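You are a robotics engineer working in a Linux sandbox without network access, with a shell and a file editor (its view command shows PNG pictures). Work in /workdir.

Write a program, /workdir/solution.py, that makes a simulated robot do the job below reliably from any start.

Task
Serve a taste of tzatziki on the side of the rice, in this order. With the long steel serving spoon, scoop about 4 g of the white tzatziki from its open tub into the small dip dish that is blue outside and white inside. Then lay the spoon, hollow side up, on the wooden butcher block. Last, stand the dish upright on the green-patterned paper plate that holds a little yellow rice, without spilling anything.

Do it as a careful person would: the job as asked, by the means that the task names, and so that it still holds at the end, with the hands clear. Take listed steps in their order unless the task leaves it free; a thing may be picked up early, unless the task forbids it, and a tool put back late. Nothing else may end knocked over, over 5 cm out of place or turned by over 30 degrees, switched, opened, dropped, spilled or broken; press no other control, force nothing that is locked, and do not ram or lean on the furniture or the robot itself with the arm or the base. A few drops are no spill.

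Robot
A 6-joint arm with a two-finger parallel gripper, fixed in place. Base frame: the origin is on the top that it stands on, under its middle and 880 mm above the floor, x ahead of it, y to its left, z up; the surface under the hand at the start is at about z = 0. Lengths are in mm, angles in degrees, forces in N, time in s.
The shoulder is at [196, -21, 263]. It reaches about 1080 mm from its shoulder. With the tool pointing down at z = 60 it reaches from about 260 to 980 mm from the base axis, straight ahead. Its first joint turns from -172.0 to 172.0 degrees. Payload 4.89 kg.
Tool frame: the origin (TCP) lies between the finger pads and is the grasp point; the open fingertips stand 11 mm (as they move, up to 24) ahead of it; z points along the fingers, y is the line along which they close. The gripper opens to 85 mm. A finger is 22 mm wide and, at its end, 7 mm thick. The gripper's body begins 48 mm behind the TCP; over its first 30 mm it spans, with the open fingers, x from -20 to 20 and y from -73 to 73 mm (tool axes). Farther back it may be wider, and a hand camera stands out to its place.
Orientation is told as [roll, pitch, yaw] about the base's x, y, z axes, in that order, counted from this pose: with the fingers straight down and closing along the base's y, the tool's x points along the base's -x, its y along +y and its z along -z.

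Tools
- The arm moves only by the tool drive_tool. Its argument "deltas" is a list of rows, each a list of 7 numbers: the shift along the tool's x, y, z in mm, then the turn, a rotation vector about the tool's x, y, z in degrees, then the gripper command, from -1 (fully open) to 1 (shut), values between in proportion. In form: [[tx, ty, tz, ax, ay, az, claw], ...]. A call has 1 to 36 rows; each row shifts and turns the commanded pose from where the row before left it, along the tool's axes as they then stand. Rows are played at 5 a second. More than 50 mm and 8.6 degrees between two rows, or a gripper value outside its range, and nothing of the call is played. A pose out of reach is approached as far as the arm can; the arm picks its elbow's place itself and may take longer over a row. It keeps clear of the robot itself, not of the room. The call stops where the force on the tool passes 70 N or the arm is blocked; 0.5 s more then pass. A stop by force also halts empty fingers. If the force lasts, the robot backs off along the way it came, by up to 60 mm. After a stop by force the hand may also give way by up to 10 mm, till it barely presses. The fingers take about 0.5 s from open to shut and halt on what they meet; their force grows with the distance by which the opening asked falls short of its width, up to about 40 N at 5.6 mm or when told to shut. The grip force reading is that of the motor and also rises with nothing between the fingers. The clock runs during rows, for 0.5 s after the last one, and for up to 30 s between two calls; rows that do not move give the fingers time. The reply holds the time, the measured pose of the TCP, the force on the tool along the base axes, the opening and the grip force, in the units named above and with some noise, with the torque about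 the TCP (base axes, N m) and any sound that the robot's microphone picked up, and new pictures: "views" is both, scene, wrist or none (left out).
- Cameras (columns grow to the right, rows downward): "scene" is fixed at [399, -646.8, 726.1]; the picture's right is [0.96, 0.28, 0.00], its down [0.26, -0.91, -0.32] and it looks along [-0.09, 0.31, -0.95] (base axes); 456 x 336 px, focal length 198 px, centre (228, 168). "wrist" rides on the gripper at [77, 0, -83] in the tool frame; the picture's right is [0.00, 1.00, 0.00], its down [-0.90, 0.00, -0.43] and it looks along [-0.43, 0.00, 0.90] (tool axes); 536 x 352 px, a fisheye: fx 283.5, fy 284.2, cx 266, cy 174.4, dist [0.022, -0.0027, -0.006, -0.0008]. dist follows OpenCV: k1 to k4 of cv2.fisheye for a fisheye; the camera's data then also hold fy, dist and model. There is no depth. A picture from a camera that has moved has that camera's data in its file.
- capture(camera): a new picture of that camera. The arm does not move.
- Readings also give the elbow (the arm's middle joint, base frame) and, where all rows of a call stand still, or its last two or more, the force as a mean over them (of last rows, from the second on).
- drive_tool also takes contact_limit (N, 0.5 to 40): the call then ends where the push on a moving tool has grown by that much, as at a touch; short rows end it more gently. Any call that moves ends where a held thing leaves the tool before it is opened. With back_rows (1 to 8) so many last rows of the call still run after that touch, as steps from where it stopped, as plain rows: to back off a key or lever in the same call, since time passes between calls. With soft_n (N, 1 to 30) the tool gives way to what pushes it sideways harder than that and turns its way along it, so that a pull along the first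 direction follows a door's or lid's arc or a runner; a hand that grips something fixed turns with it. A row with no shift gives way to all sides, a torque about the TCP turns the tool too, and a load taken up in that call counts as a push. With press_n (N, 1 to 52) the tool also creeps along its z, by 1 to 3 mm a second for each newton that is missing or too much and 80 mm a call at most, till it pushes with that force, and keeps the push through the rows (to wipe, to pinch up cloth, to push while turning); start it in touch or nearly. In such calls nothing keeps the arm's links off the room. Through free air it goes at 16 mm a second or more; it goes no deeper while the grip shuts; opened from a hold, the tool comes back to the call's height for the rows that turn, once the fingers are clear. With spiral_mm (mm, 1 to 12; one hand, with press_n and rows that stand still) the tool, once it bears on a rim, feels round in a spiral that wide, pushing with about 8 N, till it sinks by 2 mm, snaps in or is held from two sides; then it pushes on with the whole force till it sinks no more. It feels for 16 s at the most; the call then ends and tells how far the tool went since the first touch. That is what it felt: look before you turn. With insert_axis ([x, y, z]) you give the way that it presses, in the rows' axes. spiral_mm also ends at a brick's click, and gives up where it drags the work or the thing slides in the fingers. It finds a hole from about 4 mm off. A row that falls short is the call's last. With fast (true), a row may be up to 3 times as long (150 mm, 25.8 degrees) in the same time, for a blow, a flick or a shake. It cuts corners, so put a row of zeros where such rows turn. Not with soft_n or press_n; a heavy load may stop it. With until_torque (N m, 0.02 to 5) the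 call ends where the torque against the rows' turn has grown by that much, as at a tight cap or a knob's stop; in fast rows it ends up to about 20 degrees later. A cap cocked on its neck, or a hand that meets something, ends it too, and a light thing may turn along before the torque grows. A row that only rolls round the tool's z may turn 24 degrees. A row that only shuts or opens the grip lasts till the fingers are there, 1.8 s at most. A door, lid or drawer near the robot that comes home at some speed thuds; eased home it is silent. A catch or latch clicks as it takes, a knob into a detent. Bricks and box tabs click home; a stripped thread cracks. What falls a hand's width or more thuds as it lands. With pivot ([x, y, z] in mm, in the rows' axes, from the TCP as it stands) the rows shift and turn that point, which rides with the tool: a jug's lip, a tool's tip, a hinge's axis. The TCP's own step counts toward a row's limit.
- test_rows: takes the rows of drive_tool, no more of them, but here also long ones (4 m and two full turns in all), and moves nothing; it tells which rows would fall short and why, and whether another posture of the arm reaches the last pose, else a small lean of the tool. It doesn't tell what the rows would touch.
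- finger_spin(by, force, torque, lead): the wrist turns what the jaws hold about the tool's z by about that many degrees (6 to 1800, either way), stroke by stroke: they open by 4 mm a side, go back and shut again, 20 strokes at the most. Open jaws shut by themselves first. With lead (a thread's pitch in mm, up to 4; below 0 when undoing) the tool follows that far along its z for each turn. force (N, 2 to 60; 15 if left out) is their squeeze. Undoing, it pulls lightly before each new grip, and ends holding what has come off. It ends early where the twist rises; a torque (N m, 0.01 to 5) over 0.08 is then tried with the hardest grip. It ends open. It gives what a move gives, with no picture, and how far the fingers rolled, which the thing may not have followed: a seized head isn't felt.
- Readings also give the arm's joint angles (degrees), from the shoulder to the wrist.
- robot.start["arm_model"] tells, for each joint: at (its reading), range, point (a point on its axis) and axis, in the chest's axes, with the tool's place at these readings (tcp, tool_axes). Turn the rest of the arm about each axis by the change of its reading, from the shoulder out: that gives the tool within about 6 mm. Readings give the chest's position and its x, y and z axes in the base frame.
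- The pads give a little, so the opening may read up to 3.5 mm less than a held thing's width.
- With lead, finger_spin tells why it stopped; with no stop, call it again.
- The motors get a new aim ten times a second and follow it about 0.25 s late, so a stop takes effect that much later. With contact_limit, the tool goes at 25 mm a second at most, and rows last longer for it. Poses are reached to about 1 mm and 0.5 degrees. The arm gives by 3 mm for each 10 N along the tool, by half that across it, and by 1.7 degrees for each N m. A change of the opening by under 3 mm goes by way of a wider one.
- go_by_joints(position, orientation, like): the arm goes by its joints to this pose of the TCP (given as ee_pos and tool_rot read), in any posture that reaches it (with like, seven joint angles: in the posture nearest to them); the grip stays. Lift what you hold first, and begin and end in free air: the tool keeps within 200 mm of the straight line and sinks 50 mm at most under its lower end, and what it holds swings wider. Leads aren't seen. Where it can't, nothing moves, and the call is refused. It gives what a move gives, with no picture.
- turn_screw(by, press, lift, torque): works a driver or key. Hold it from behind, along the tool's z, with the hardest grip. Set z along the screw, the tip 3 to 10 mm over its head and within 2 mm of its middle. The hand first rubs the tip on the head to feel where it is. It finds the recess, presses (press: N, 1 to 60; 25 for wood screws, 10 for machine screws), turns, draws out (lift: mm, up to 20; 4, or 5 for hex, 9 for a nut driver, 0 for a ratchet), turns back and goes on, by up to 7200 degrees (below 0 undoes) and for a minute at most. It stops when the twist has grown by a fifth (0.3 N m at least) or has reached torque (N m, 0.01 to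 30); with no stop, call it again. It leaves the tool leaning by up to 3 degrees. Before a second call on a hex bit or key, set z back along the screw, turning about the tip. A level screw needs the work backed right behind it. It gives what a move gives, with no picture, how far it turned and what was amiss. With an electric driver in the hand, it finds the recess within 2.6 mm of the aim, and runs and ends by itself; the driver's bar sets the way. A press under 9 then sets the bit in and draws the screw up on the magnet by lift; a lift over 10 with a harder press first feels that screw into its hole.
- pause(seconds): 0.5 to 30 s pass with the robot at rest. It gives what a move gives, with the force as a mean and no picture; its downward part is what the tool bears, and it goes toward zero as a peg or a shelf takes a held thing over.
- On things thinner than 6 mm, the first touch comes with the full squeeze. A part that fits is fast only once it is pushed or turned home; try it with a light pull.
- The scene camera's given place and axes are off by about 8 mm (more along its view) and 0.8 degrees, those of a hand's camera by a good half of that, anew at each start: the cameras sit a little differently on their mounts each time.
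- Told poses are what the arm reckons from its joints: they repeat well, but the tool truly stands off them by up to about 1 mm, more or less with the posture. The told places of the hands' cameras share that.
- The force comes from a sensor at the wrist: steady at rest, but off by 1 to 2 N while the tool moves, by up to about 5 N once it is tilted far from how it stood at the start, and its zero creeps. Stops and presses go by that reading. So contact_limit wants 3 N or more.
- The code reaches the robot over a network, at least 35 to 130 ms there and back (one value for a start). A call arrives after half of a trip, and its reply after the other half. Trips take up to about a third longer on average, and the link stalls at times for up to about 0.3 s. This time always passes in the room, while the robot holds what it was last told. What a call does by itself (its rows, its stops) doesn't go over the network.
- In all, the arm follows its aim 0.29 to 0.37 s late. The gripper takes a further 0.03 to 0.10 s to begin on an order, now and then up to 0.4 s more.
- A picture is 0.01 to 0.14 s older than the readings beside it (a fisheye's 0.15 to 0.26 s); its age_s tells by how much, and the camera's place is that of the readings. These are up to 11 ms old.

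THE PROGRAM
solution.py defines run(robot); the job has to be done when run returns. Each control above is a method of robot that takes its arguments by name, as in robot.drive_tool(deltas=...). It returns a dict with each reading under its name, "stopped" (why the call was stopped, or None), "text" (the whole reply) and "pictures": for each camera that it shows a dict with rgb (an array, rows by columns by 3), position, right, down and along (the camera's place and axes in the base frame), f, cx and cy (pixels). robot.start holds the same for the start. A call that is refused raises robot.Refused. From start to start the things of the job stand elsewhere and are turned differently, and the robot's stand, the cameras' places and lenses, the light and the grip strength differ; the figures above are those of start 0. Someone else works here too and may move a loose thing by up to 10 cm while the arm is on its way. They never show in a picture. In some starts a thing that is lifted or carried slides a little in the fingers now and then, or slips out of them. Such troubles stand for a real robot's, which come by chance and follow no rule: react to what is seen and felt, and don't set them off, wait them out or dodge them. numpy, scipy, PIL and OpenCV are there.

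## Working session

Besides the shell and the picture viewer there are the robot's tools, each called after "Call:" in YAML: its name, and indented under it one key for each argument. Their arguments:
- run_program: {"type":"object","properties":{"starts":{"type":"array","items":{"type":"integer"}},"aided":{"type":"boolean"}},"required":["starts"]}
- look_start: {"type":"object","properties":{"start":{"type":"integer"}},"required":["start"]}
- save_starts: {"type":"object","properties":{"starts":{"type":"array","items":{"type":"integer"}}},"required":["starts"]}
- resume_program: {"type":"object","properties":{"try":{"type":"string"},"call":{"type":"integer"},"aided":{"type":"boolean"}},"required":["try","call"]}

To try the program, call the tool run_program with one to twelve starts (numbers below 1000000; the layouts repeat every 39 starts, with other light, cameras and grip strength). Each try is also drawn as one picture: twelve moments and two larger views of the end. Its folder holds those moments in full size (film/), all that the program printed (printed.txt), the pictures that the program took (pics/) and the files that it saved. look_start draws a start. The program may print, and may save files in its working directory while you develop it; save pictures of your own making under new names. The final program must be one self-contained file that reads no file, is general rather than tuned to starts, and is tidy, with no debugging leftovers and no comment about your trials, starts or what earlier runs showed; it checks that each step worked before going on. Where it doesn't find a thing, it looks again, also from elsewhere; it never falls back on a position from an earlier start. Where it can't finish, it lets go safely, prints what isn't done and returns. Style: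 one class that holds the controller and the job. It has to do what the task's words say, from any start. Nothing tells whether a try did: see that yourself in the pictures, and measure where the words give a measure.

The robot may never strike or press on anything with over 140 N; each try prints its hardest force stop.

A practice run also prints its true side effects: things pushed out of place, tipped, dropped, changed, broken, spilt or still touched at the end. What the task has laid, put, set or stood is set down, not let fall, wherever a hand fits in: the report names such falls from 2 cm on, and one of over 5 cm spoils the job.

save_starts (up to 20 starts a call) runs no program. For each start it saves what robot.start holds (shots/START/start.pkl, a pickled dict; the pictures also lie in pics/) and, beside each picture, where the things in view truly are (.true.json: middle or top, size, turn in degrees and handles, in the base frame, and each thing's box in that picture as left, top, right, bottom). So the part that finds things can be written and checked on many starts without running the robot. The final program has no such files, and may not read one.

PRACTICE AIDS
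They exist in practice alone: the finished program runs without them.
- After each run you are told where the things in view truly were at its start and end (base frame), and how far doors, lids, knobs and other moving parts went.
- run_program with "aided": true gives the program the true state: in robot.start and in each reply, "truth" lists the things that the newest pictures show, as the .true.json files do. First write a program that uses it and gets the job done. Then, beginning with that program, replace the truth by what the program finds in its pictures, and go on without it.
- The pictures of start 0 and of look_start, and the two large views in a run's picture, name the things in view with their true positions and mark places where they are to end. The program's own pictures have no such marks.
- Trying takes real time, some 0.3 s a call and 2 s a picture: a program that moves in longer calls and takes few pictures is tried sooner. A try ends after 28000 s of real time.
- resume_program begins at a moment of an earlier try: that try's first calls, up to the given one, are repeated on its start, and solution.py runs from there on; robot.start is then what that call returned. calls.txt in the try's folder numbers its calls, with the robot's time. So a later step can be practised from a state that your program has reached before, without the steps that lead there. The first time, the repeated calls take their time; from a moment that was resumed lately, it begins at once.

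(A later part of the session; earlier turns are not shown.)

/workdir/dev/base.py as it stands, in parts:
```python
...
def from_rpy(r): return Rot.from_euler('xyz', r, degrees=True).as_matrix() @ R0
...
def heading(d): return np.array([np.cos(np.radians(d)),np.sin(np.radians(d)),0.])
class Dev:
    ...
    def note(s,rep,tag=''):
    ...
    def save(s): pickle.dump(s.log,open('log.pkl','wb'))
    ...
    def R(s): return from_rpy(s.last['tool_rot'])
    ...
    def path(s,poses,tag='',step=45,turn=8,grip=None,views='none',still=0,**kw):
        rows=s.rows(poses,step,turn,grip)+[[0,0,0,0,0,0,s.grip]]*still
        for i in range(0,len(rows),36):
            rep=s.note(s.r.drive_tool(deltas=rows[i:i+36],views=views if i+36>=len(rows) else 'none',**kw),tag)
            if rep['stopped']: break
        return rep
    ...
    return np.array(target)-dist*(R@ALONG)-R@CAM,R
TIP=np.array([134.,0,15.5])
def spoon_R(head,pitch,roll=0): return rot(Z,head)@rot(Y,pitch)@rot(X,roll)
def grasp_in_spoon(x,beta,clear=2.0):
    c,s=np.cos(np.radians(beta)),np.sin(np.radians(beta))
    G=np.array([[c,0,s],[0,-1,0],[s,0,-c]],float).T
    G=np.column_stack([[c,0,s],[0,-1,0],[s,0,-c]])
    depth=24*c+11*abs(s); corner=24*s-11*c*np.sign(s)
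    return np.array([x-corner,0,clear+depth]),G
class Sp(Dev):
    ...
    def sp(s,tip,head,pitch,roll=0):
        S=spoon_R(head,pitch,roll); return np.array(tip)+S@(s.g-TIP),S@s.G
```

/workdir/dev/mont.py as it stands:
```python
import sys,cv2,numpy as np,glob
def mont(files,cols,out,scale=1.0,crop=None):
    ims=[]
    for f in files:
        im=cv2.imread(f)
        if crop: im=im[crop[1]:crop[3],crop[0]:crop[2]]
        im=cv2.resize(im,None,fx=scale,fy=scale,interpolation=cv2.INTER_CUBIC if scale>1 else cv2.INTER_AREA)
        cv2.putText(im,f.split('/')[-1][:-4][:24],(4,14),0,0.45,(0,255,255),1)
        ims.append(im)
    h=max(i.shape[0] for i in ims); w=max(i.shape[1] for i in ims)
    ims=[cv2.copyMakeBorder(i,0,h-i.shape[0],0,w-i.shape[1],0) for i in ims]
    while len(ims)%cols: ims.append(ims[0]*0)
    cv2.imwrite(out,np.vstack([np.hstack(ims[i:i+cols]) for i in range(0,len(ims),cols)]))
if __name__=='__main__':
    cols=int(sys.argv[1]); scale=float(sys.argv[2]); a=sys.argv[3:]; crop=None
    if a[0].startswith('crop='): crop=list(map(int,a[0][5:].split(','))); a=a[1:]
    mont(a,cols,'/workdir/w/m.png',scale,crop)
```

View /workdir/w/m.png

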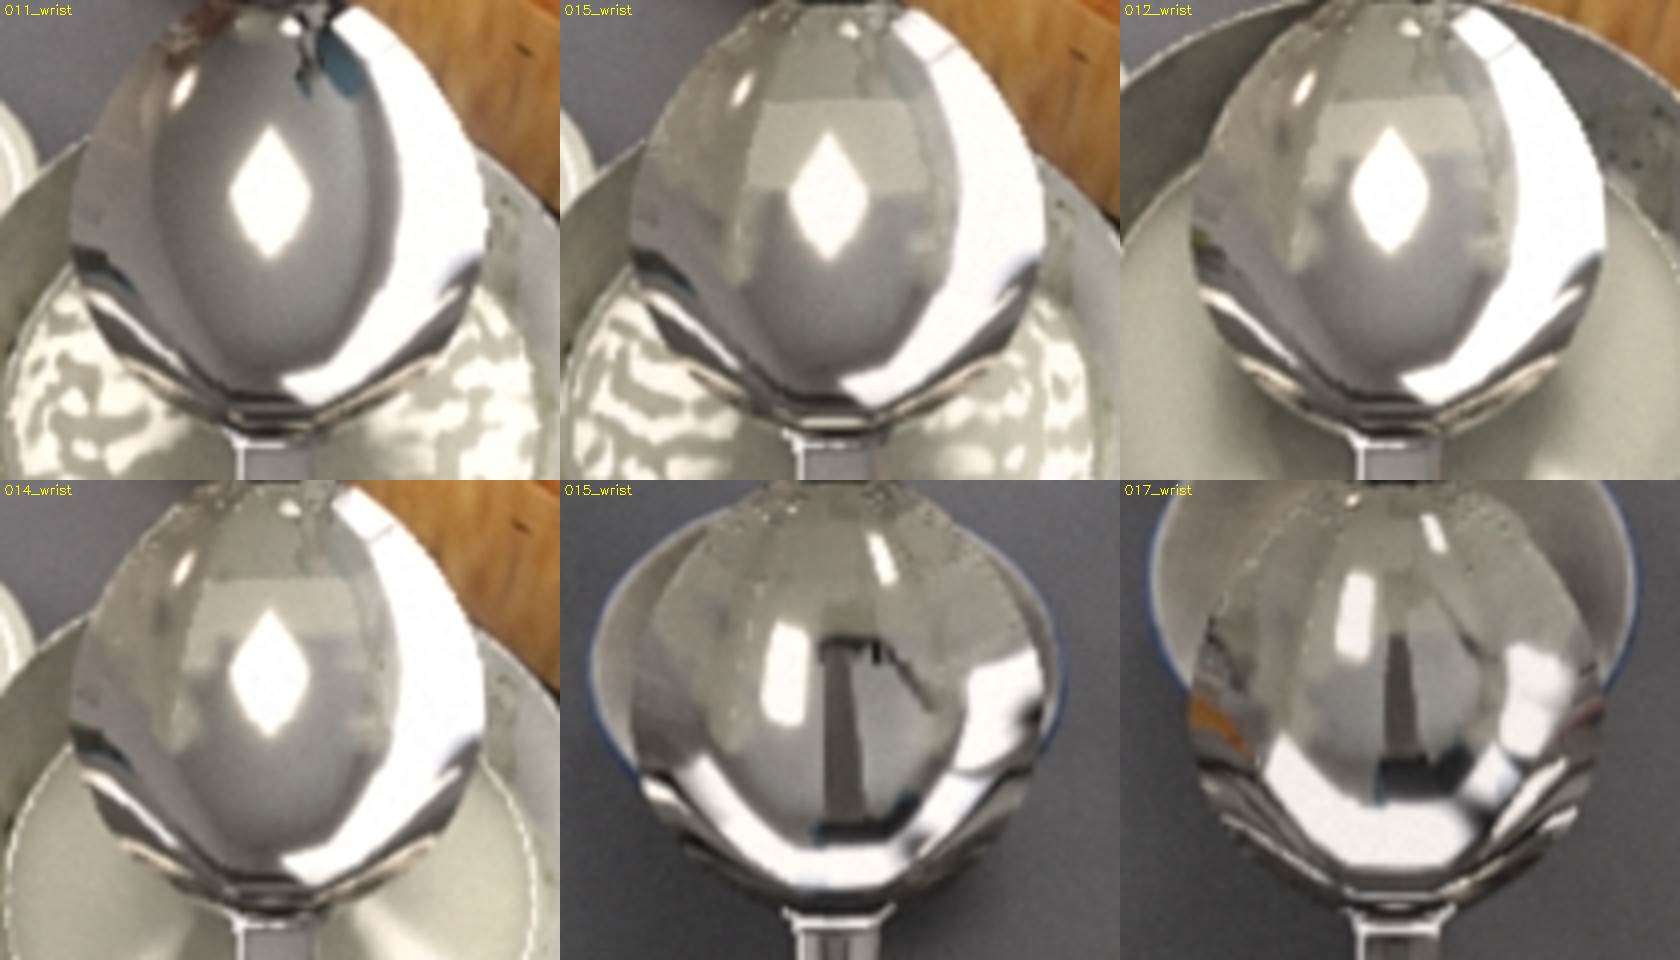

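```bash
cd /workdir/dev && sed -i 's/TIP=np.array(\[134.,0,15.5\])/TIP=np.array([134.,0,17.5])/' base.py && cat > e3.py <<'E'
def run(robot):
    d=Sp(robot); d.grip=1; d.g,d.G=grasp_in_spoon(-15,40)
    tub=np.array([393.,-134,0]); dish=np.array([224.,-381,0])
    h=45; a=heading(h)
    def at(x,z,p,r=0): return d.sp(tub+x*a+z*Z,h,p,r)
    d.path([at(-5,60,55),at(0,18,55),at(36,14,33)],'dip',step=6,turn=3,still=2)
    d.path([at(41,31,22),at(43,41,16),at(44,50,11),at(44,76,0),at(44,130,0)],'raise',step=5,turn=3,still=2,views='wrist')
    P=np.array([440.,150,0])
    d.path([d.sp(P+130*Z,90,0),d.sp(P+40*Z,90,0)],'over',step=25,turn=4,still=2,views='wrist')
    d.path([d.sp(P+40*Z,90,90)],'tip',step=25,turn=6,still=2,views='wrist')
    robot.pause(seconds=20)
    d.path([d.sp(P+[80,40,60],90,50)],'look',step=25,turn=6,still=2,views='wrist')
    d.path([d.sp(P+[0,0,60],90,90)],'tip',step=25,turn=6,still=2)
    u=d.R.T@Z; rows=[]
    for i in range(4): rows+=[[*(u*100),0,0,0,1],[0,0,0,0,0,0,1],[*(-u*100),0,0,0,1],[0,0,0,0,0,0,1]]
    d.note(robot.drive_tool(deltas=[list(map(float,r)) for r in rows],fast=True))
    d.path([d.sp(P+[80,40,60],90,50)],'look',step=25,turn=6,still=2,views='wrist')
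    d.save()
E
cat base.py e3.py > ../solution.py
```

```text
(no output)
```

Call:
resume_program:
  try: "004_start2"
  call: 5

```text
start 2: the program ran to its end; ended at 67 s after 9 calls; force stops 0; side effects: serving spoon tipped; serving spoon is still touched; picture: runs/010_start2/film.png
truly, at the start (base frame, mm): serving spoon middle [582.0, 220.0, 11.0], turned 82.0 degrees; tzatziki tub middle [393.0, -134.0, 34.0], turned 83.0 degrees; dip dish middle [224.0, -381.0, 15.0], turned 30.0 degrees; butcher block middle [801.0, -222.0, 30.0], turned 180.0 degrees; paper plate middle [770.0, -345.0, 73.0], turned 180.0 degrees; pepper shaker middle [335.0, -340.0, 44.0], turned -150.0 degrees; paper bowl middle [564.0, -429.0, 81.0], turned -180.0 degrees; salt shaker middle [325.0, -425.0, 44.0], turned 180.0 degrees; tzatziki tub lid middle [365.0, 0.0, 5.0], turned 180.0 degrees
truly, at the end (base frame, mm): serving spoon middle [515.0, 101.0, 160.0], turned 103.0 degrees; tzatziki tub middle [393.0, -134.0, 34.0], turned 83.0 degrees; dip dish middle [224.0, -381.0, 15.0], turned 30.0 degrees; butcher block middle [801.0, -222.0, 30.0], turned 180.0 degrees; paper plate middle [770.0, -345.0, 73.0], turned 180.0 degrees; tzatziki tub lid middle [365.0, 0.0, 5.0], turned 180.0 degrees; plastic fork middle [190.0, -60.0, 6.0], turned -96.0 degrees
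start t 15.0 [326.0, -203.3, 199.2] [0.2, -5.1, -135.0] F [-0.1, -0.6, -0.5] T [0.07, -0.01, 0.0] w 11.7 30.4 
dip t 20.1 [329.3, -196.4, 107.4] [-0.3, 7.0, -135.0] F [0.2, 0.3, -0.1] T [-0.07, 0.06, 0.0] w 11.7 29.8 
raise t 26.0 [313.5, -213.1, 140.4] [-0.1, 40.1, -135.0] F [0.5, 2.9, 0.8] T [-0.45, 0.2, -0.23] w 11.7 30.2 
over t 30.3 [440.1, -6.1, 49.2] [0.1, 39.8, -90.1] F [2.0, 3.6, -0.3] T [-0.49, 0.22, 0.15] w 2.7 24.5 
tip t 34.4 [440.0, 160.0, 196.8] [0.4, -50.1, -90.2] F [-0.7, -3.1, 1.0] T [0.51, -0.07, 0.13] w 2.7 24.3 
look t 57.5 [520.1, 96.1, 185.8] [0.1, -10.0, -90.3] F [-0.6, -1.1, -0.2] T [0.16, -0.11, 0.02] w 2.7 24.9 
tip t 60.0 [440.4, 160.6, 216.8] [-0.1, -49.8, -89.7] F [-1.0, -2.7, 0.4] T [0.41, -0.13, 0.16] w 2.7 24.9 
 t 64.0 [439.4, 160.0, 217.0] [-0.2, -49.8, -89.6] F [-1.0, -2.1, 0.9] T [0.41, -0.14, 0.18] w 2.7 24.7 
look t 66.5 [520.6, 97.9, 185.5] [-0.1, -10.3, -90.1] F [0.0, -0.7, -1.0] T [0.08, -0.04, 0.01] w 2.7 24.3
```

```bash
cd /workdir; python3 dev/mont.py 3 1 $(ls runs/010_start2/pics/*wrist.png | tail -5)
```

```text
(no output)
```

View /workdir/w/m.png

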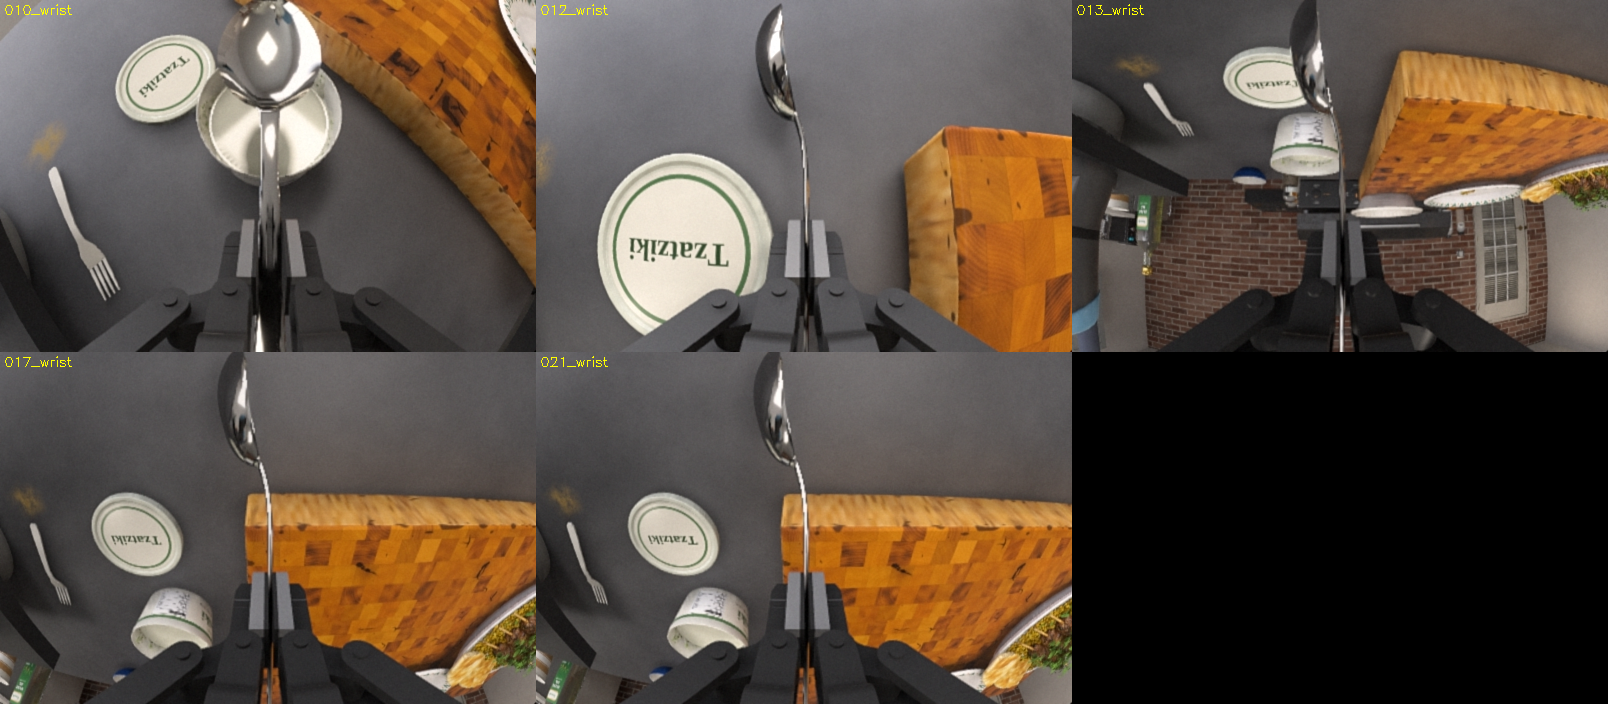

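```bash
cd /workdir/dev && cat > e3.py <<'E'
def run(robot):
    d=Sp(robot); d.grip=1; d.g,d.G=grasp_in_spoon(-15,40)
    tub=np.array([393.,-134,0]); dish=np.array([224.,-381,0])
    h=60; a=heading(h)
    def at(x,z,p,r=0): return d.sp(tub+x*a+z*Z,h,p,r)
    h2=90; b=heading(h2)
    def ad(x,z,p): return d.sp(dish+x*b+z*Z,h2,p)
    def look():
        d.path([d.sp(dish+[-80,35,60],90,40),d.sp(dish+[-80,35,25],90,30)],'look',still=2,views='wrist')
        d.path([d.sp(dish+[-80,35,150],90,30)])
    d.path([at(0,150,20),ad(0,150,20)]); look()
    for i in range(5):
        d.path([at(0,150,20),at(15,60,42),at(25,22,38),at(38,20,29)],'dip',step=25,turn=5,still=15)
        d.path([at(41,31,22),at(43,41,16),at(44,47,13),at(44,60,7),at(44,76,0),at(44,130,0)],'raise',step=6,turn=3,still=2,views='wrist')
        d.path([ad(10,130,0),ad(10,60,0),ad(5,45,20),ad(0,25,45),ad(0,20,80)],'pour',step=25,turn=4,still=2)
        robot.pause(seconds=20)
        d.path([ad(0,70,60)]); look()
    d.save()
E
cat base.py e3.py > ../solution.py
```

```text
(no output)
```

Call:
resume_program:
  try: "004_start2"
  call: 5

```text
start 2: the program ran to its end; ended at 261 s after 43 calls; force stops 0; side effects: serving spoon is still touched; picture: runs/011_start2/film.png
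truly, at the start (base frame, mm): serving spoon middle [582.0, 220.0, 11.0], turned 82.0 degrees; tzatziki tub middle [393.0, -134.0, 34.0], turned 83.0 degrees; dip dish middle [224.0, -381.0, 15.0], turned 30.0 degrees; butcher block middle [801.0, -222.0, 30.0], turned 180.0 degrees; paper plate middle [770.0, -345.0, 73.0], turned 180.0 degrees; pepper shaker middle [335.0, -340.0, 44.0], turned -150.0 degrees; paper bowl middle [564.0, -429.0, 81.0], turned -180.0 degrees; salt shaker middle [325.0, -425.0, 44.0], turned 180.0 degrees; tzatziki tub lid middle [365.0, 0.0, 5.0], turned 180.0 degrees
truly, at the end (base frame, mm): serving spoon middle [144.0, -467.0, 209.0], turned 90.0 degrees; tzatziki tub middle [392.0, -135.0, 34.0], turned 85.0 degrees; dip dish middle [224.0, -381.0, 15.0], turned 30.0 degrees; butcher block middle [801.0, -222.0, 30.0], turned 180.0 degrees; paper plate middle [770.0, -345.0, 73.0], turned 180.0 degrees; lid middle [-100.0, -430.0, 282.0], turned -170.0 degrees; salt shaker middle [325.0, -425.0, 44.0], turned 180.0 degrees; olive oil bottle middle [-100.0, -430.0, 144.0], turned -170.0 degrees; pepper shaker middle [335.0, -340.0, 44.0], turned -150.0 degrees; paper cup middle [-230.0, -410.0, 56.0], turned 180.0 degrees
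.0, -476.1, 111.4] [-0.1, 9.7, -90.0] F [0.3, 0.8, -0.3] T [-0.16, 0.03, -0.01] w 11.7 30.2 
 t 117.1 [144.3, -476.7, 236.8] [-0.1, 9.9, -90.0] F [0.4, 0.6, -0.8] T [-0.12, 0.04, -0.03] w 11.7 29.8 
dip t 125.0 [346.6, -215.5, 105.2] [-0.1, 11.1, -120.2] F [0.2, 1.0, -0.4] T [-0.16, 0.03, -0.02] w 11.7 30.1 
raise t 130.5 [336.9, -230.2, 139.8] [0.2, 40.1, -120.0] F [0.3, 3.3, 0.1] T [-0.5, 0.1, -0.19] w 11.7 30.1 
pour t 138.4 [225.0, -418.0, 168.5] [-0.2, -32.1, -89.7] F [-1.0, -1.9, -0.1] T [0.28, -0.16, 0.11] w 11.7 29.9 
pour t 139.9 [224.7, -399.1, 175.6] [0.0, -40.1, -89.8] F [-0.9, -2.7, 0.3] T [0.41, -0.13, 0.11] w 11.7 29.8 
 t 161.8 [223.9, -450.1, 210.5] [0.2, -19.9, -89.9] F [-0.5, -1.4, -0.4] T [0.21, -0.08, 0.04] w 11.7 29.5 
look t 163.8 [143.0, -475.5, 111.7] [0.0, 10.0, -90.1] F [0.5, 1.2, -0.6] T [-0.23, 0.05, 0.0] w 11.7 29.8 
 t 165.2 [144.6, -476.5, 236.3] [-0.1, 10.0, -90.1] F [0.4, 0.6, -1.1] T [-0.11, 0.04, -0.03] w 11.7 30.3 
dip t 173.1 [346.1, -215.0, 104.4] [-0.2, 11.1, -119.9] F [0.5, 1.1, -0.3] T [-0.18, 0.07, -0.01] w 11.7 30.5 
raise t 178.5 [336.4, -230.7, 139.9] [0.0, 40.0, -120.1] F [0.7, 3.1, 0.2] T [-0.47, 0.15, -0.16] w 11.7 29.9 
pour t 186.4 [224.7, -407.4, 173.2] [-0.1, -36.1, -89.9] F [-0.9, -2.1, 0.2] T [0.34, -0.13, 0.11] w 11.7 29.8 
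pour t 187.8 [223.7, -397.6, 176.5] [0.1, -40.1, -90.0] F [-0.7, -2.6, 0.0] T [0.37, -0.1, 0.11] w 11.7 29.9 
 t 209.6 [224.8, -450.7, 210.3] [-0.1, -20.1, -89.9] F [-0.5, -1.2, -0.2] T [0.18, -0.08, 0.02] w 11.7 30.3 
look t 211.7 [143.9, -475.7, 111.4] [0.0, 10.2, -90.1] F [0.6, 0.8, -0.3] T [-0.17, 0.06, 0.0] w 11.7 29.9 
 t 213.0 [144.0, -475.7, 236.5] [-0.1, 9.9, -90.1] F [0.6, 0.9, -0.9] T [-0.15, 0.07, -0.02] w 11.7 29.6 
dip t 220.9 [346.1, -215.1, 104.2] [0.0, 11.0, -119.9] F [0.6, 0.7, -0.3] T [-0.12, 0.08, -0.01] w 11.7 29.8 
raise t 226.2 [336.8, -230.4, 140.0] [0.1, 40.1, -120.1] F [0.6, 3.3, 0.2] T [-0.47, 0.12, -0.18] w 11.7 29.5 
pour t 234.2 [225.0, -407.8, 172.8] [-0.4, -36.0, -89.9] F [-0.9, -2.3, 0.2] T [0.36, -0.14, 0.11] w 11.7 29.9 
pour t 235.5 [224.8, -398.3, 176.2] [-0.4, -40.0, -89.9] F [-0.7, -2.6, 0.0] T [0.37, -0.1, 0.1] w 11.7 29.6 
 t 257.3 [223.9, -450.4, 210.3] [-0.1, -20.2, -89.7] F [-0.6, -1.2, -0.2] T [0.18, -0.09, 0.05] w 11.7 30.0 
look t 259.4 [144.7, -475.6, 111.9] [0.3, 10.1, -90.0] F [0.9, 0.7, -0.7] T [-0.14, 0.1, 0.01] w 11.7 29.5 
 t 260.7 [143.9, -476.0, 236.3] [-0.2, 10.0, -90.1] F [0.4, 0.7, -1.4] T [-0.13, 0.03, -0.03] w 11.7 29.9
```

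```bash
cd /workdir; python3 dev/mont.py 4 1.7 crop=200,0,460,140 $(ls runs/011_start2/pics/*wrist.png | tail -11)
```

```text
(no output)
```

View /workdir/w/m.png

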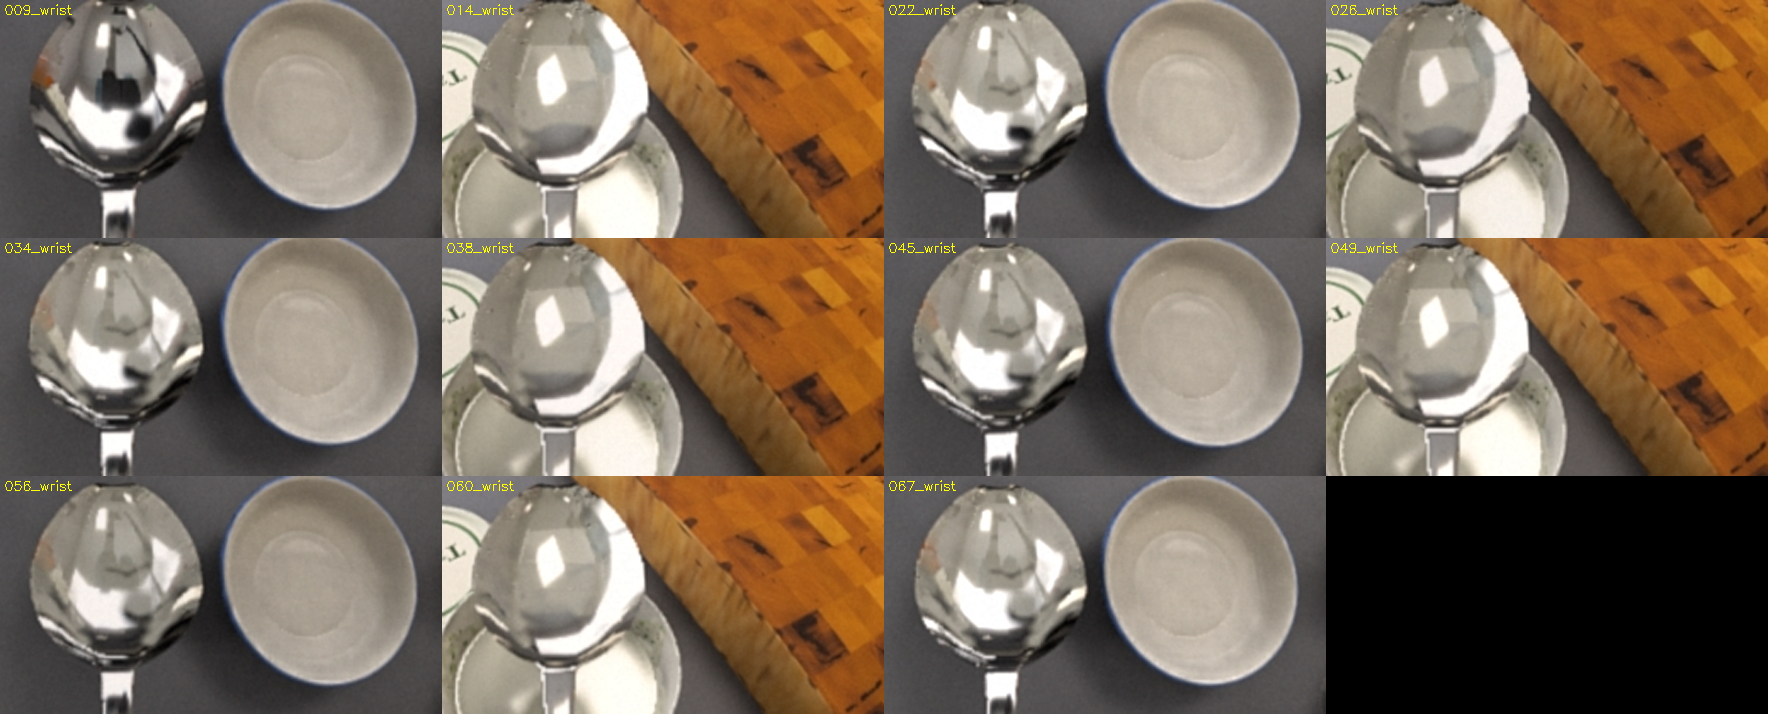

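```bash
cd /workdir; python3 dev/mont.py 4 3.2 crop=200,0,340,120 runs/005_start2/pics/{015,019}_wrist.png runs/009_start2/pics/{012,025}_wrist.png runs/010_start2/pics/{010,012}_wrist.png runs/011_start2/pics/{014,060}_wrist.png
```

```text
(no output)
```

View /workdir/w/m.png

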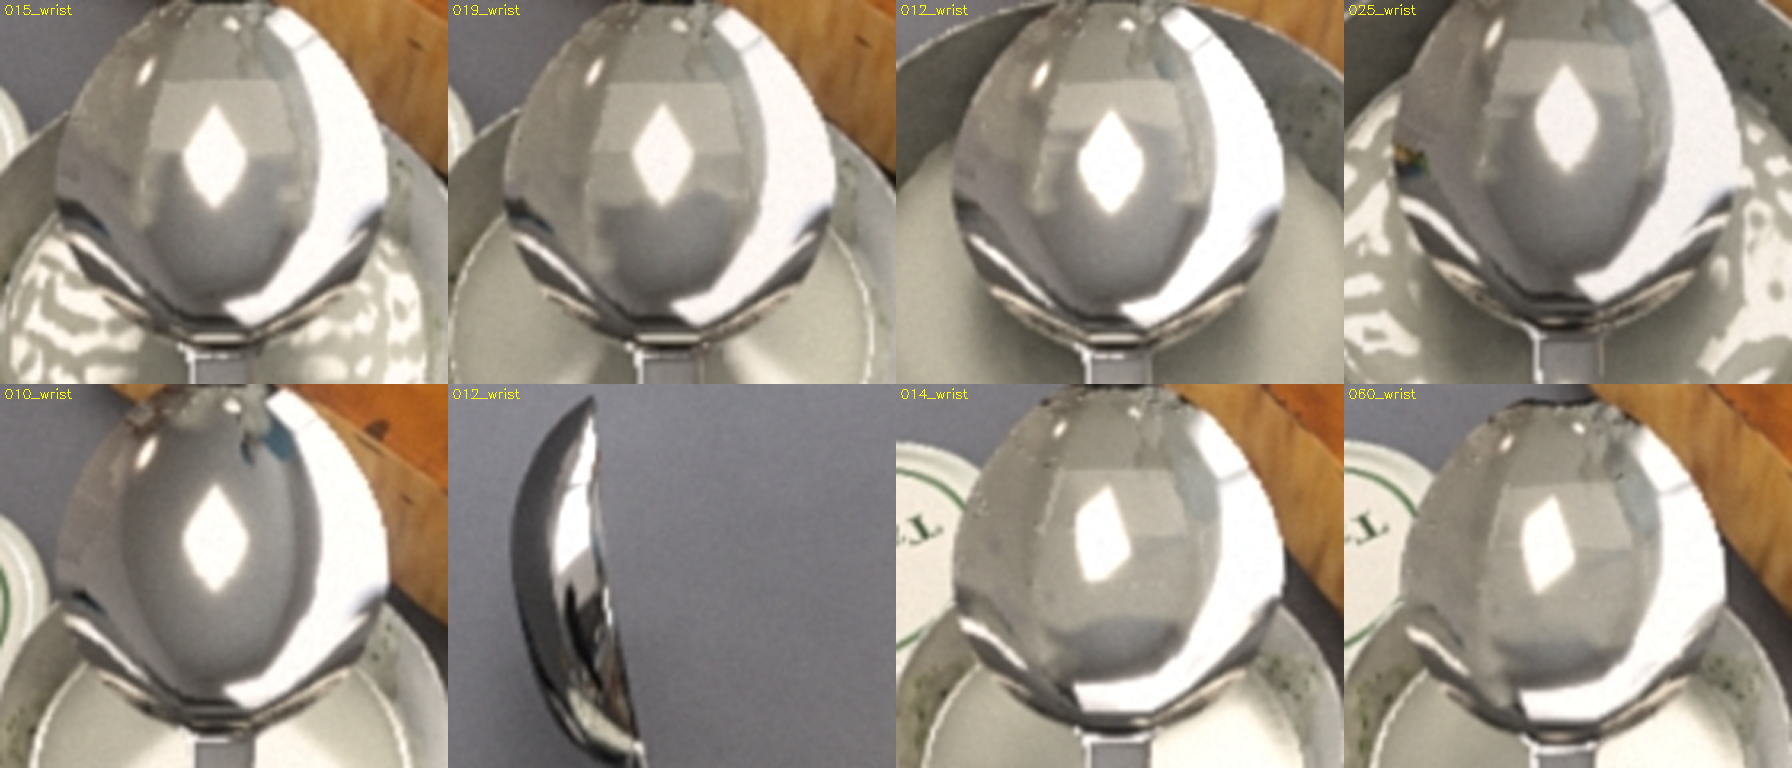

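```bash
cd /workdir/dev && cat > e3.py <<'E'
def run(robot):
    d=Sp(robot); d.grip=1; d.g,d.G=grasp_in_spoon(-15,40)
    tub=np.array([393.,-134,0]); dish=np.array([224.,-381,0])
    h=45; a=heading(h)
    def at(x,z,p,r=0): return d.sp(tub+x*a+z*Z,h,p,r)
    def lo(z):
        x=43+(z-20)*0.18 if z<60 else 50
        return at(x,z,max(0,np.degrees(np.arctan2(67.5-z,54+x))))
    out=[lo(z) for z in (30,35,40,45,50,55,60,68)]+[at(48,90,0)]
    d.path([at(20,60,35),at(35,30,30),lo(28)],'dip',step=6,turn=3,still=2,views='wrist')
    robot.pause(seconds=10)
    d.path([lo(33)],'dip',step=3,turn=2,still=2); robot.pause(seconds=10)
    d.path([lo(38)],'dip',step=3,turn=2,still=2,views='wrist'); robot.pause(seconds=10)
    d.path(out[2:],'out',step=2,turn=1,still=2,views='wrist')
    d.path([at(20,60,45),at(5,15,48)]+[at(35,15,45),at(5,15,48)]*4+[at(35,15,36),lo(22)],'sweep',step=10,turn=4)
    d.path(out,'out',step=5,turn=3,still=2,views='wrist')
    d.path([at(10,90,45),at(-25,70,85),at(-22,6,85),at(28,6,80),at(34,8,45),lo(22)],'upright',step=10,turn=5)
    d.path(out,'out',step=5,turn=3,still=2,views='wrist')
    d.path([at(20,70,40,0),at(25,25,38,40),at(36,22,33,20),lo(24)],'roll',step=8,turn=5)
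    d.path(out,'out',step=5,turn=3,still=2,views='wrist')
    d.save()
E
cat base.py e3.py > ../solution.py
```

```text
(no output)
```

Call:
resume_program:
  try: "004_start2"
  call: 5

```text
start 2: the program ran to its end; ended at 102 s after 15 calls; force stops 0; side effects: serving spoon is still touched; picture: runs/012_start2/film.png
truly, at the start (base frame, mm): serving spoon middle [582.0, 220.0, 11.0], turned 82.0 degrees; tzatziki tub middle [393.0, -134.0, 34.0], turned 83.0 degrees; dip dish middle [224.0, -381.0, 15.0], turned 30.0 degrees; butcher block middle [801.0, -222.0, 30.0], turned 180.0 degrees; paper plate middle [770.0, -345.0, 73.0], turned 180.0 degrees; pepper shaker middle [335.0, -340.0, 44.0], turned -150.0 degrees; paper bowl middle [564.0, -429.0, 81.0], turned -180.0 degrees; salt shaker middle [325.0, -425.0, 44.0], turned 180.0 degrees; tzatziki tub lid middle [365.0, 0.0, 5.0], turned 180.0 degrees
truly, at the end (base frame, mm): serving spoon middle [332.0, -195.0, 83.0], turned 45.0 degrees; tzatziki tub middle [395.0, -134.0, 34.0], turned 84.0 degrees; dip dish middle [224.0, -381.0, 15.0], turned 30.0 degrees; butcher block middle [801.0, -222.0, 30.0], turned 180.0 degrees; paper plate middle [770.0, -345.0, 73.0], turned 180.0 degrees; pepper shaker middle [335.0, -340.0, 44.0], turned -150.0 degrees; plastic fork middle [190.0, -60.0, 6.0], turned -96.0 degrees; salt shaker middle [325.0, -425.0, 44.0], turned 180.0 degrees; tzatziki tub lid middle [365.0, 0.0, 5.0], turned 180.0 degrees; paper bowl middle [564.0, -429.0, 81.0], turned -180.0 degrees
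start t 15.0 [326.0, -203.3, 199.2] [0.2, -5.1, -135.0] F [-0.1, -0.6, -0.5] T [0.07, -0.01, 0.0] w 11.7 30.4 
dip t 19.7 [323.9, -201.7, 95.7] [-0.1, 18.0, -134.8] F [0.0, 1.3, 0.2] T [-0.22, 0.03, -0.06] w 11.7 29.8 
dip t 31.7 [322.8, -203.6, 93.6] [-0.2, 21.0, -135.4] F [0.4, 0.9, 1.1] T [-0.17, 0.06, -0.07] w 11.7 30.0 
dip t 43.8 [321.9, -205.3, 91.6] [-0.2, 23.5, -135.0] F [0.6, 1.7, 0.8] T [-0.25, 0.11, -0.07] w 11.7 30.0 
out t 61.6 [317.3, -209.6, 99.8] [0.4, 40.0, -134.6] F [0.8, 3.0, 0.4] T [-0.42, 0.2, -0.21] w 11.7 29.6 
sweep t 69.5 [333.3, -193.4, 135.8] [-0.1, -7.1, -135.1] F [0.1, -0.3, -1.3] T [0.03, 0.03, 0.0] w 11.7 29.8 
sweep t 72.6 [326.5, -199.8, 98.3] [0.0, 15.1, -135.0] F [0.8, 1.9, 2.4] T [-0.13, 0.06, -0.01] w 11.7 30.1 
out t 76.7 [316.6, -210.8, 98.8] [0.0, 39.6, -135.2] F [0.4, 3.0, 0.4] T [-0.47, 0.19, -0.23] w 11.7 29.6 
upright t 84.6 [369.8, -157.3, 141.7] [-0.1, -20.1, -134.8] F [0.6, -0.6, -0.3] T [0.1, 0.01, -0.01] w 11.7 29.7 
upright t 86.9 [327.7, -200.1, 97.0] [0.1, 15.1, -134.7] F [0.4, 1.0, 0.2] T [-0.17, 0.11, -0.03] w 11.7 29.7 
out t 91.0 [316.0, -209.9, 99.5] [-0.3, 40.1, -135.2] F [0.3, 2.6, 0.8] T [-0.42, 0.17, -0.21] w 11.7 29.6 
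roll t 97.5 [326.7, -200.8, 96.8] [0.0, 16.0, -135.2] F [0.0, 0.8, 0.6] T [-0.12, 0.0, -0.04] w 11.7 29.4 
out t 101.7 [316.5, -210.4, 99.1] [0.1, 40.0, -134.9] F [0.3, 2.7, 0.6] T [-0.42, 0.16, -0.21] w 11.7 29.9
```

```bash
cd /workdir; python3 dev/mont.py 3 2.6 crop=180,0,360,150 $(ls runs/012_start2/pics/*wrist.png | tail -6)
```

```text
(no output)
```

View /workdir/w/m.png

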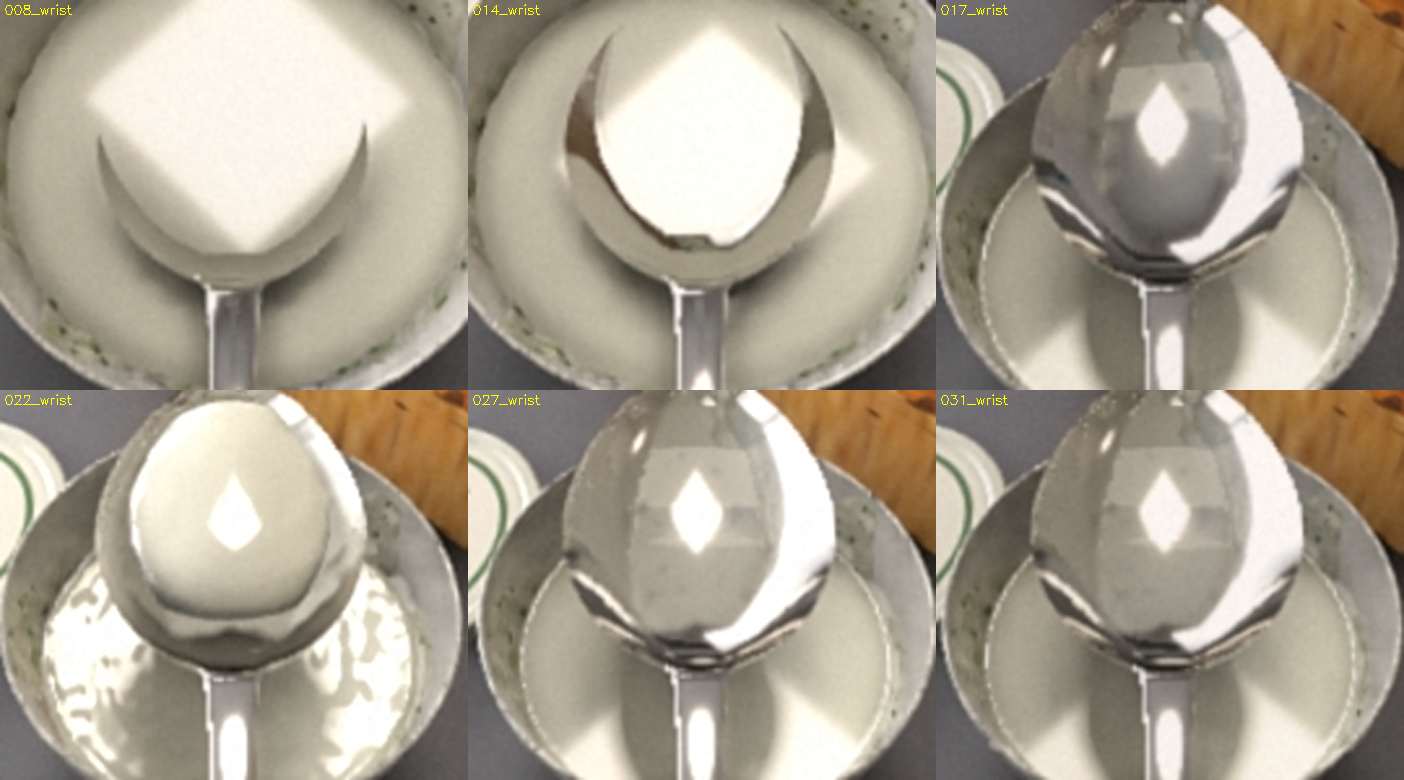

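```bash
cd /workdir/dev && cat >> base.py <<'E'
class Sc(Sp):
    def setup(d,tub=(393.,-134,0),h=45):
        d.grip=1; d.g,d.G=grasp_in_spoon(-15,40); d.tub=np.array(tub); d.h=h
    def at(d,x,z,p,r=0): return d.sp(d.tub+x*heading(d.h)+z*Z,d.h,p,r)
    def lo(d,z,m=0):
        x=(43+(z-20)*0.18 if z<60 else 50)-m
        return d.at(x,z,max(0,np.degrees(np.arctan2(67.5+m-z,54+x))))
    def out(d,m=0): return [d.lo(z,m) for z in (30,35,40,45,50,55,60,68)]+[d.at(48,90,0)]
    def dump(d):
        d.path([d.at(10,90,45),d.at(-5,60,85),d.at(-5,20,85),d.at(-5,60,85),d.at(15,65,48)],'dump',step=20,turn=8)
    def note(s,rep,tag=''):
        s.last=rep; s.log.append((tag,rep))
        if tag.startswith('#'): print(tag,rep['t'],rep['contact_force'],rep['width'],rep['stopped'] or '')
        return rep
E
cat > e3.py <<'E'
def run(robot):
    d=Sc(robot); d.setup(); at,lo=d.at,d.lo
    def sweeps(n,step=10,wait=0,tag=''):
        d.path([at(20,60,45),at(5,15,48)],step=10,turn=4)
        d.path([at(35,15,45),at(5,15,48)]*(n-1)+[at(35,15,36),lo(22)],step=step,turn=4*max(1,min(2,step/10)))
        if wait: robot.pause(seconds=wait)
        d.path(d.out(),'#'+tag,step=5,turn=3,still=2,views='wrist'); d.dump()
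    sweeps(5,tag='5'); sweeps(1,tag='1'); sweeps(2,tag='2'); sweeps(3,tag='3'); sweeps(5,wait=10,tag='5 wait'); sweeps(1,step=30,tag='1 fast'); sweeps(5,step=4,tag='5 slow'); sweeps(8,tag='8')
    d.save()
E
cat base.py e3.py > ../solution.py
```

```text
(no output)
```

Call:
resume_program:
  try: "004_start2"
  call: 5

```text
start 2: the program ran to its end; ended at 166 s after 35 calls; force stops 0; side effects: serving spoon tipped; serving spoon is still touched; picture: runs/013_start2/film.png
truly, at the start (base frame, mm): serving spoon middle [582.0, 220.0, 11.0], turned 82.0 degrees; tzatziki tub middle [393.0, -134.0, 34.0], turned 83.0 degrees; dip dish middle [224.0, -381.0, 15.0], turned 30.0 degrees; butcher block middle [801.0, -222.0, 30.0], turned 180.0 degrees; paper plate middle [770.0, -345.0, 73.0], turned 180.0 degrees; pepper shaker middle [335.0, -340.0, 44.0], turned -150.0 degrees; paper bowl middle [564.0, -429.0, 81.0], turned -180.0 degrees; salt shaker middle [325.0, -425.0, 44.0], turned 180.0 degrees; tzatziki tub lid middle [365.0, 0.0, 5.0], turned 180.0 degrees
truly, at the end (base frame, mm): serving spoon middle [336.0, -189.0, 160.0], turned 46.0 degrees; tzatziki tub middle [394.0, -131.0, 34.0], turned 81.0 degrees; dip dish middle [224.0, -381.0, 15.0], turned 30.0 degrees; butcher block middle [801.0, -222.0, 30.0], turned 180.0 degrees; paper plate middle [770.0, -345.0, 73.0], turned 180.0 degrees; pepper shaker middle [335.0, -340.0, 44.0], turned -150.0 degrees; tzatziki tub lid middle [365.0, 0.0, 5.0], turned 180.0 degrees; plastic fork middle [190.0, -60.0, 6.0], turned -96.0 degrees; salt shaker middle [325.0, -425.0, 44.0], turned 180.0 degrees; paper bowl middle [564.0, -429.0, 81.0], turned -180.0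 degrees
#5 28.3 [0.4, 3.0, 0.2] 11.7 
#1 41.5 [0.7, 2.9, 0.7] 11.7 
#2 55.9 [0.5, 2.7, 0.7] 11.7 
#3 71.5 [0.7, 3.2, 0.2] 11.7 
#5 wait 100.2 [0.4, 2.5, 0.2] 11.7 
#1 fast 112.8 [0.2, 2.7, 0.1] 11.7 
#5 slow 138.5 [0.2, 3.1, 1.0] 11.7 
#8 160.6 [0.2, 2.7, 0.6] 11.7
```

```bash
cd /workdir; python3 dev/mont.py 4 2 crop=180,0,360,150 $(ls $(ls -d runs/*/ | tail -1)pics/*wrist.png | tail -8)
```

```text
(no output)
```

View /workdir/w/m.png

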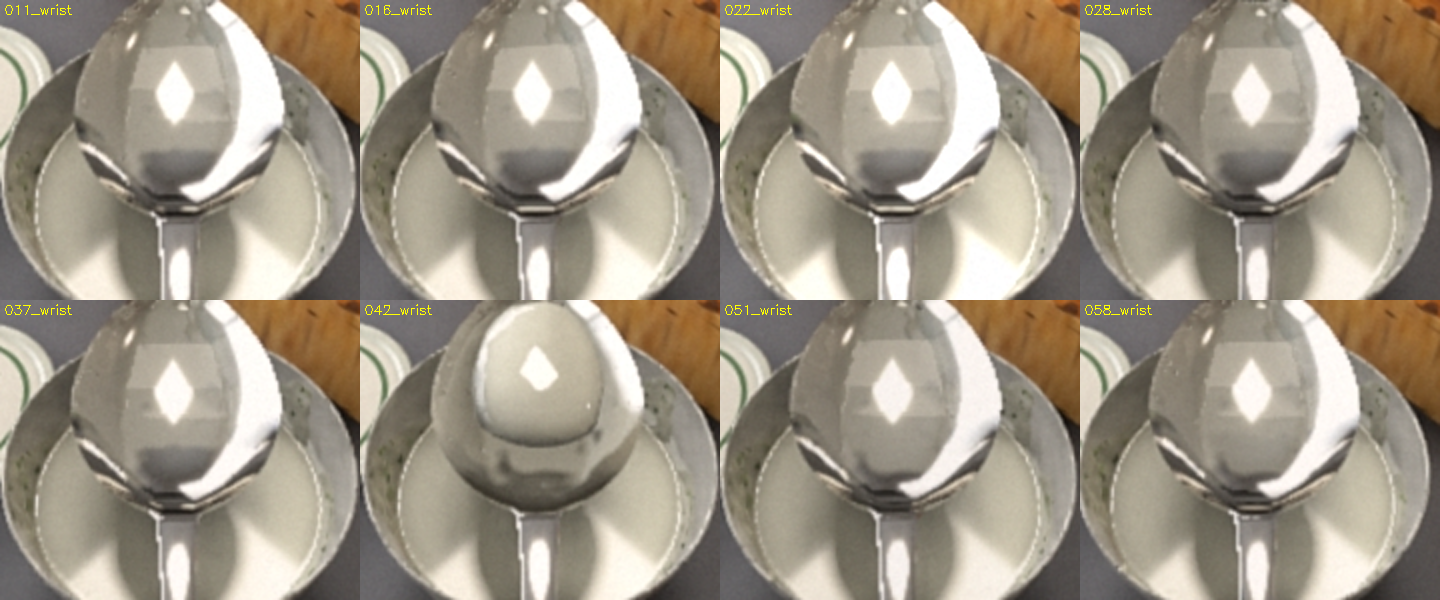

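```bash
cd /workdir/dev && python3 - <<'E'
from base import *
g,G=grasp_in_spoon(-15,40)
for run,tub in (('012',(393,-134,0)),('013',(393,-134,0))):
    L=pickle.load(open(f'../runs/{run}_start2/log.pkl','rb'))
    for t,r in L:
        if 'ee_pos' not in r: continue
        S=from_rpy(r['tool_rot'])@G.T; tip=np.array(r['ee_pos'])+S@(TIP-g)-tub
        if tip[2]<30 or t.startswith('#'): print(run,t,r['t'],'x %.1f z %.1f pitch %.1f'%(tip@heading(45),tip[2],np.degrees(np.arcsin(-S[2,0]))),r['contact_force'])
E
cat > e3.py <<'E'
def run(robot):
    d=Sc(robot); d.setup(); at,lo=d.at,d.lo
    def fin(tag,**k):
        d.path(d.out(1),'#'+tag,**{**dict(step=5,turn=3,still=2,views='wrist'),**k}); d.dump()
    def enter(): d.path([at(20,60,45),at(0,15,50)],step=10,turn=4)
    enter(); d.path([at(30,12,42),lo(10,1)],'#',step=6,turn=3,still=3); d.path([lo(z,1) for z in (15,20,25)],step=5,turn=3); fin('deep')
    enter(); d.path([at(30,15,48)],step=45); d.path([at(35,15,36),lo(24,1)],step=8,turn=4); fin('fast stroke')
    enter(); d.path([at(35,15,36),lo(24,1)],step=8,turn=4); d.path([lo(40,2),lo(55,2),at(48,90,0)],'#fast exit',step=30,turn=8,still=2,views='wrist'); d.dump()
    enter(); d.path([at(35,15,36),lo(24,2),lo(40,2),lo(55,2),at(48,90,0)],'#one go',step=20,turn=8,still=2,views='wrist'); d.dump()
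    enter(); d.path([at(35,15,36),lo(24,2),lo(40,2),lo(55,2),at(48,90,0)],'#one go slow',step=6,turn=3,still=2,views='wrist'); d.dump()
    enter(); d.path([at(35,15,36),lo(22,1),at(42,20,25)],'#',step=8,turn=4,still=3); fin('press')
    enter(); d.path([at(35,15,36),lo(22,1),at(42,18,25)],'#',step=8,turn=4,still=3); fin('press more')
    enter(); d.path([at(35,15,36),at(46,20,30)],'#',step=8,turn=4,still=3); fin('wall')
    d.save()
E
cat base.py e3.py > ../solution.py
```

```text
012 dip 19.7 x 44.2 z 28.0 pitch 22.0 [0.0, 1.3, 0.2]
012 sweep 69.5 x 14.7 z 14.7 pitch 47.1 [0.1, -0.3, -1.3]
012 sweep 72.6 x 43.8 z 23.6 pitch 24.9 [0.8, 1.9, 2.4]
012 upright 84.6 x 36.3 z 1.5 pitch 60.1 [0.6, -0.6, -0.3]
012 upright 86.9 x 44.4 z 22.3 pitch 24.9 [0.4, 1.0, 0.2]
012 roll 97.5 x 44.3 z 24.3 pitch 24.0 [0.0, 0.8, 0.6]
013  17.3 x 5.3 z 15.2 pitch 47.8 [0.7, 0.2, -0.6]
013  24.2 x 43.8 z 22.8 pitch 24.9 [0.9, 2.0, 1.8]
013 #5 28.3 x 48.2 z 88.9 pitch 0.4 [0.4, 3.0, 0.2]
013  35.3 x 5.2 z 15.2 pitch 48.0 [0.8, 0.4, -0.1]
013  37.4 x 43.1 z 22.0 pitch 25.0 [0.1, 1.5, 1.6]
013 #1 41.5 x 47.9 z 88.3 pitch 0.4 [0.7, 2.9, 0.7]
013  48.5 x 5.8 z 14.8 pitch 48.1 [0.4, 1.0, -0.9]
013  51.9 x 43.5 z 22.8 pitch 24.8 [0.2, 0.8, 1.1]
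013 #2 55.9 x 48.1 z 89.2 pitch 0.2 [0.5, 2.7, 0.7]
013  63.0 x 4.9 z 15.1 pitch 48.0 [0.7, -0.1, -0.8]
013  67.5 x 43.6 z 22.1 pitch 25.2 [0.4, 1.3, 0.2]
013 #3 71.5 x 47.6 z 90.3 pitch -0.3 [0.7, 3.2, 0.2]
013  78.5 x 5.0 z 16.2 pitch 47.6 [1.3, 0.7, -0.6]
013  85.5 x 43.6 z 23.2 pitch 25.1 [-0.2, 2.0, 2.6]
013 #5 wait 100.2 x 47.8 z 88.0 pitch 0.3 [0.4, 2.5, 0.2]
013  107.2 x 5.3 z 15.5 pitch 47.9 [0.2, 0.1, -0.4]
013  108.7 x 43.9 z 24.0 pitch 24.7 [0.5, 2.6, 3.4]
013 #1 fast 112.8 x 47.7 z 87.3 pitch 0.4 [0.2, 2.7, 0.1]
013  119.6 x 5.4 z 15.7 pitch 47.9 [0.5, 0.7, -0.4]
013  127.5 x 30.3 z 14.3 pitch 45.6 [0.2, 0.1, -0.9]
013  134.4 x 42.5 z 21.8 pitch 25.4 [0.4, 1.4, 0.2]
013 #5 slow 138.5 x 48.2 z 88.4 pitch -0.0 [0.2, 3.1, 1.0]
013  145.3 x 5.8 z 15.0 pitch 47.9 [0.5, 0.3, -0.7]
013  153.2 x 5.6 z 15.6 pitch 48.0 [0.5, 0.4, -0.8]
013  156.5 x 43.7 z 23.0 pitch 25.0 [1.3, 1.7, 1.9]
013 #8 160.6 x 47.5 z 88.6 pitch 0.4 [0.2, 2.7, 0.6]
```

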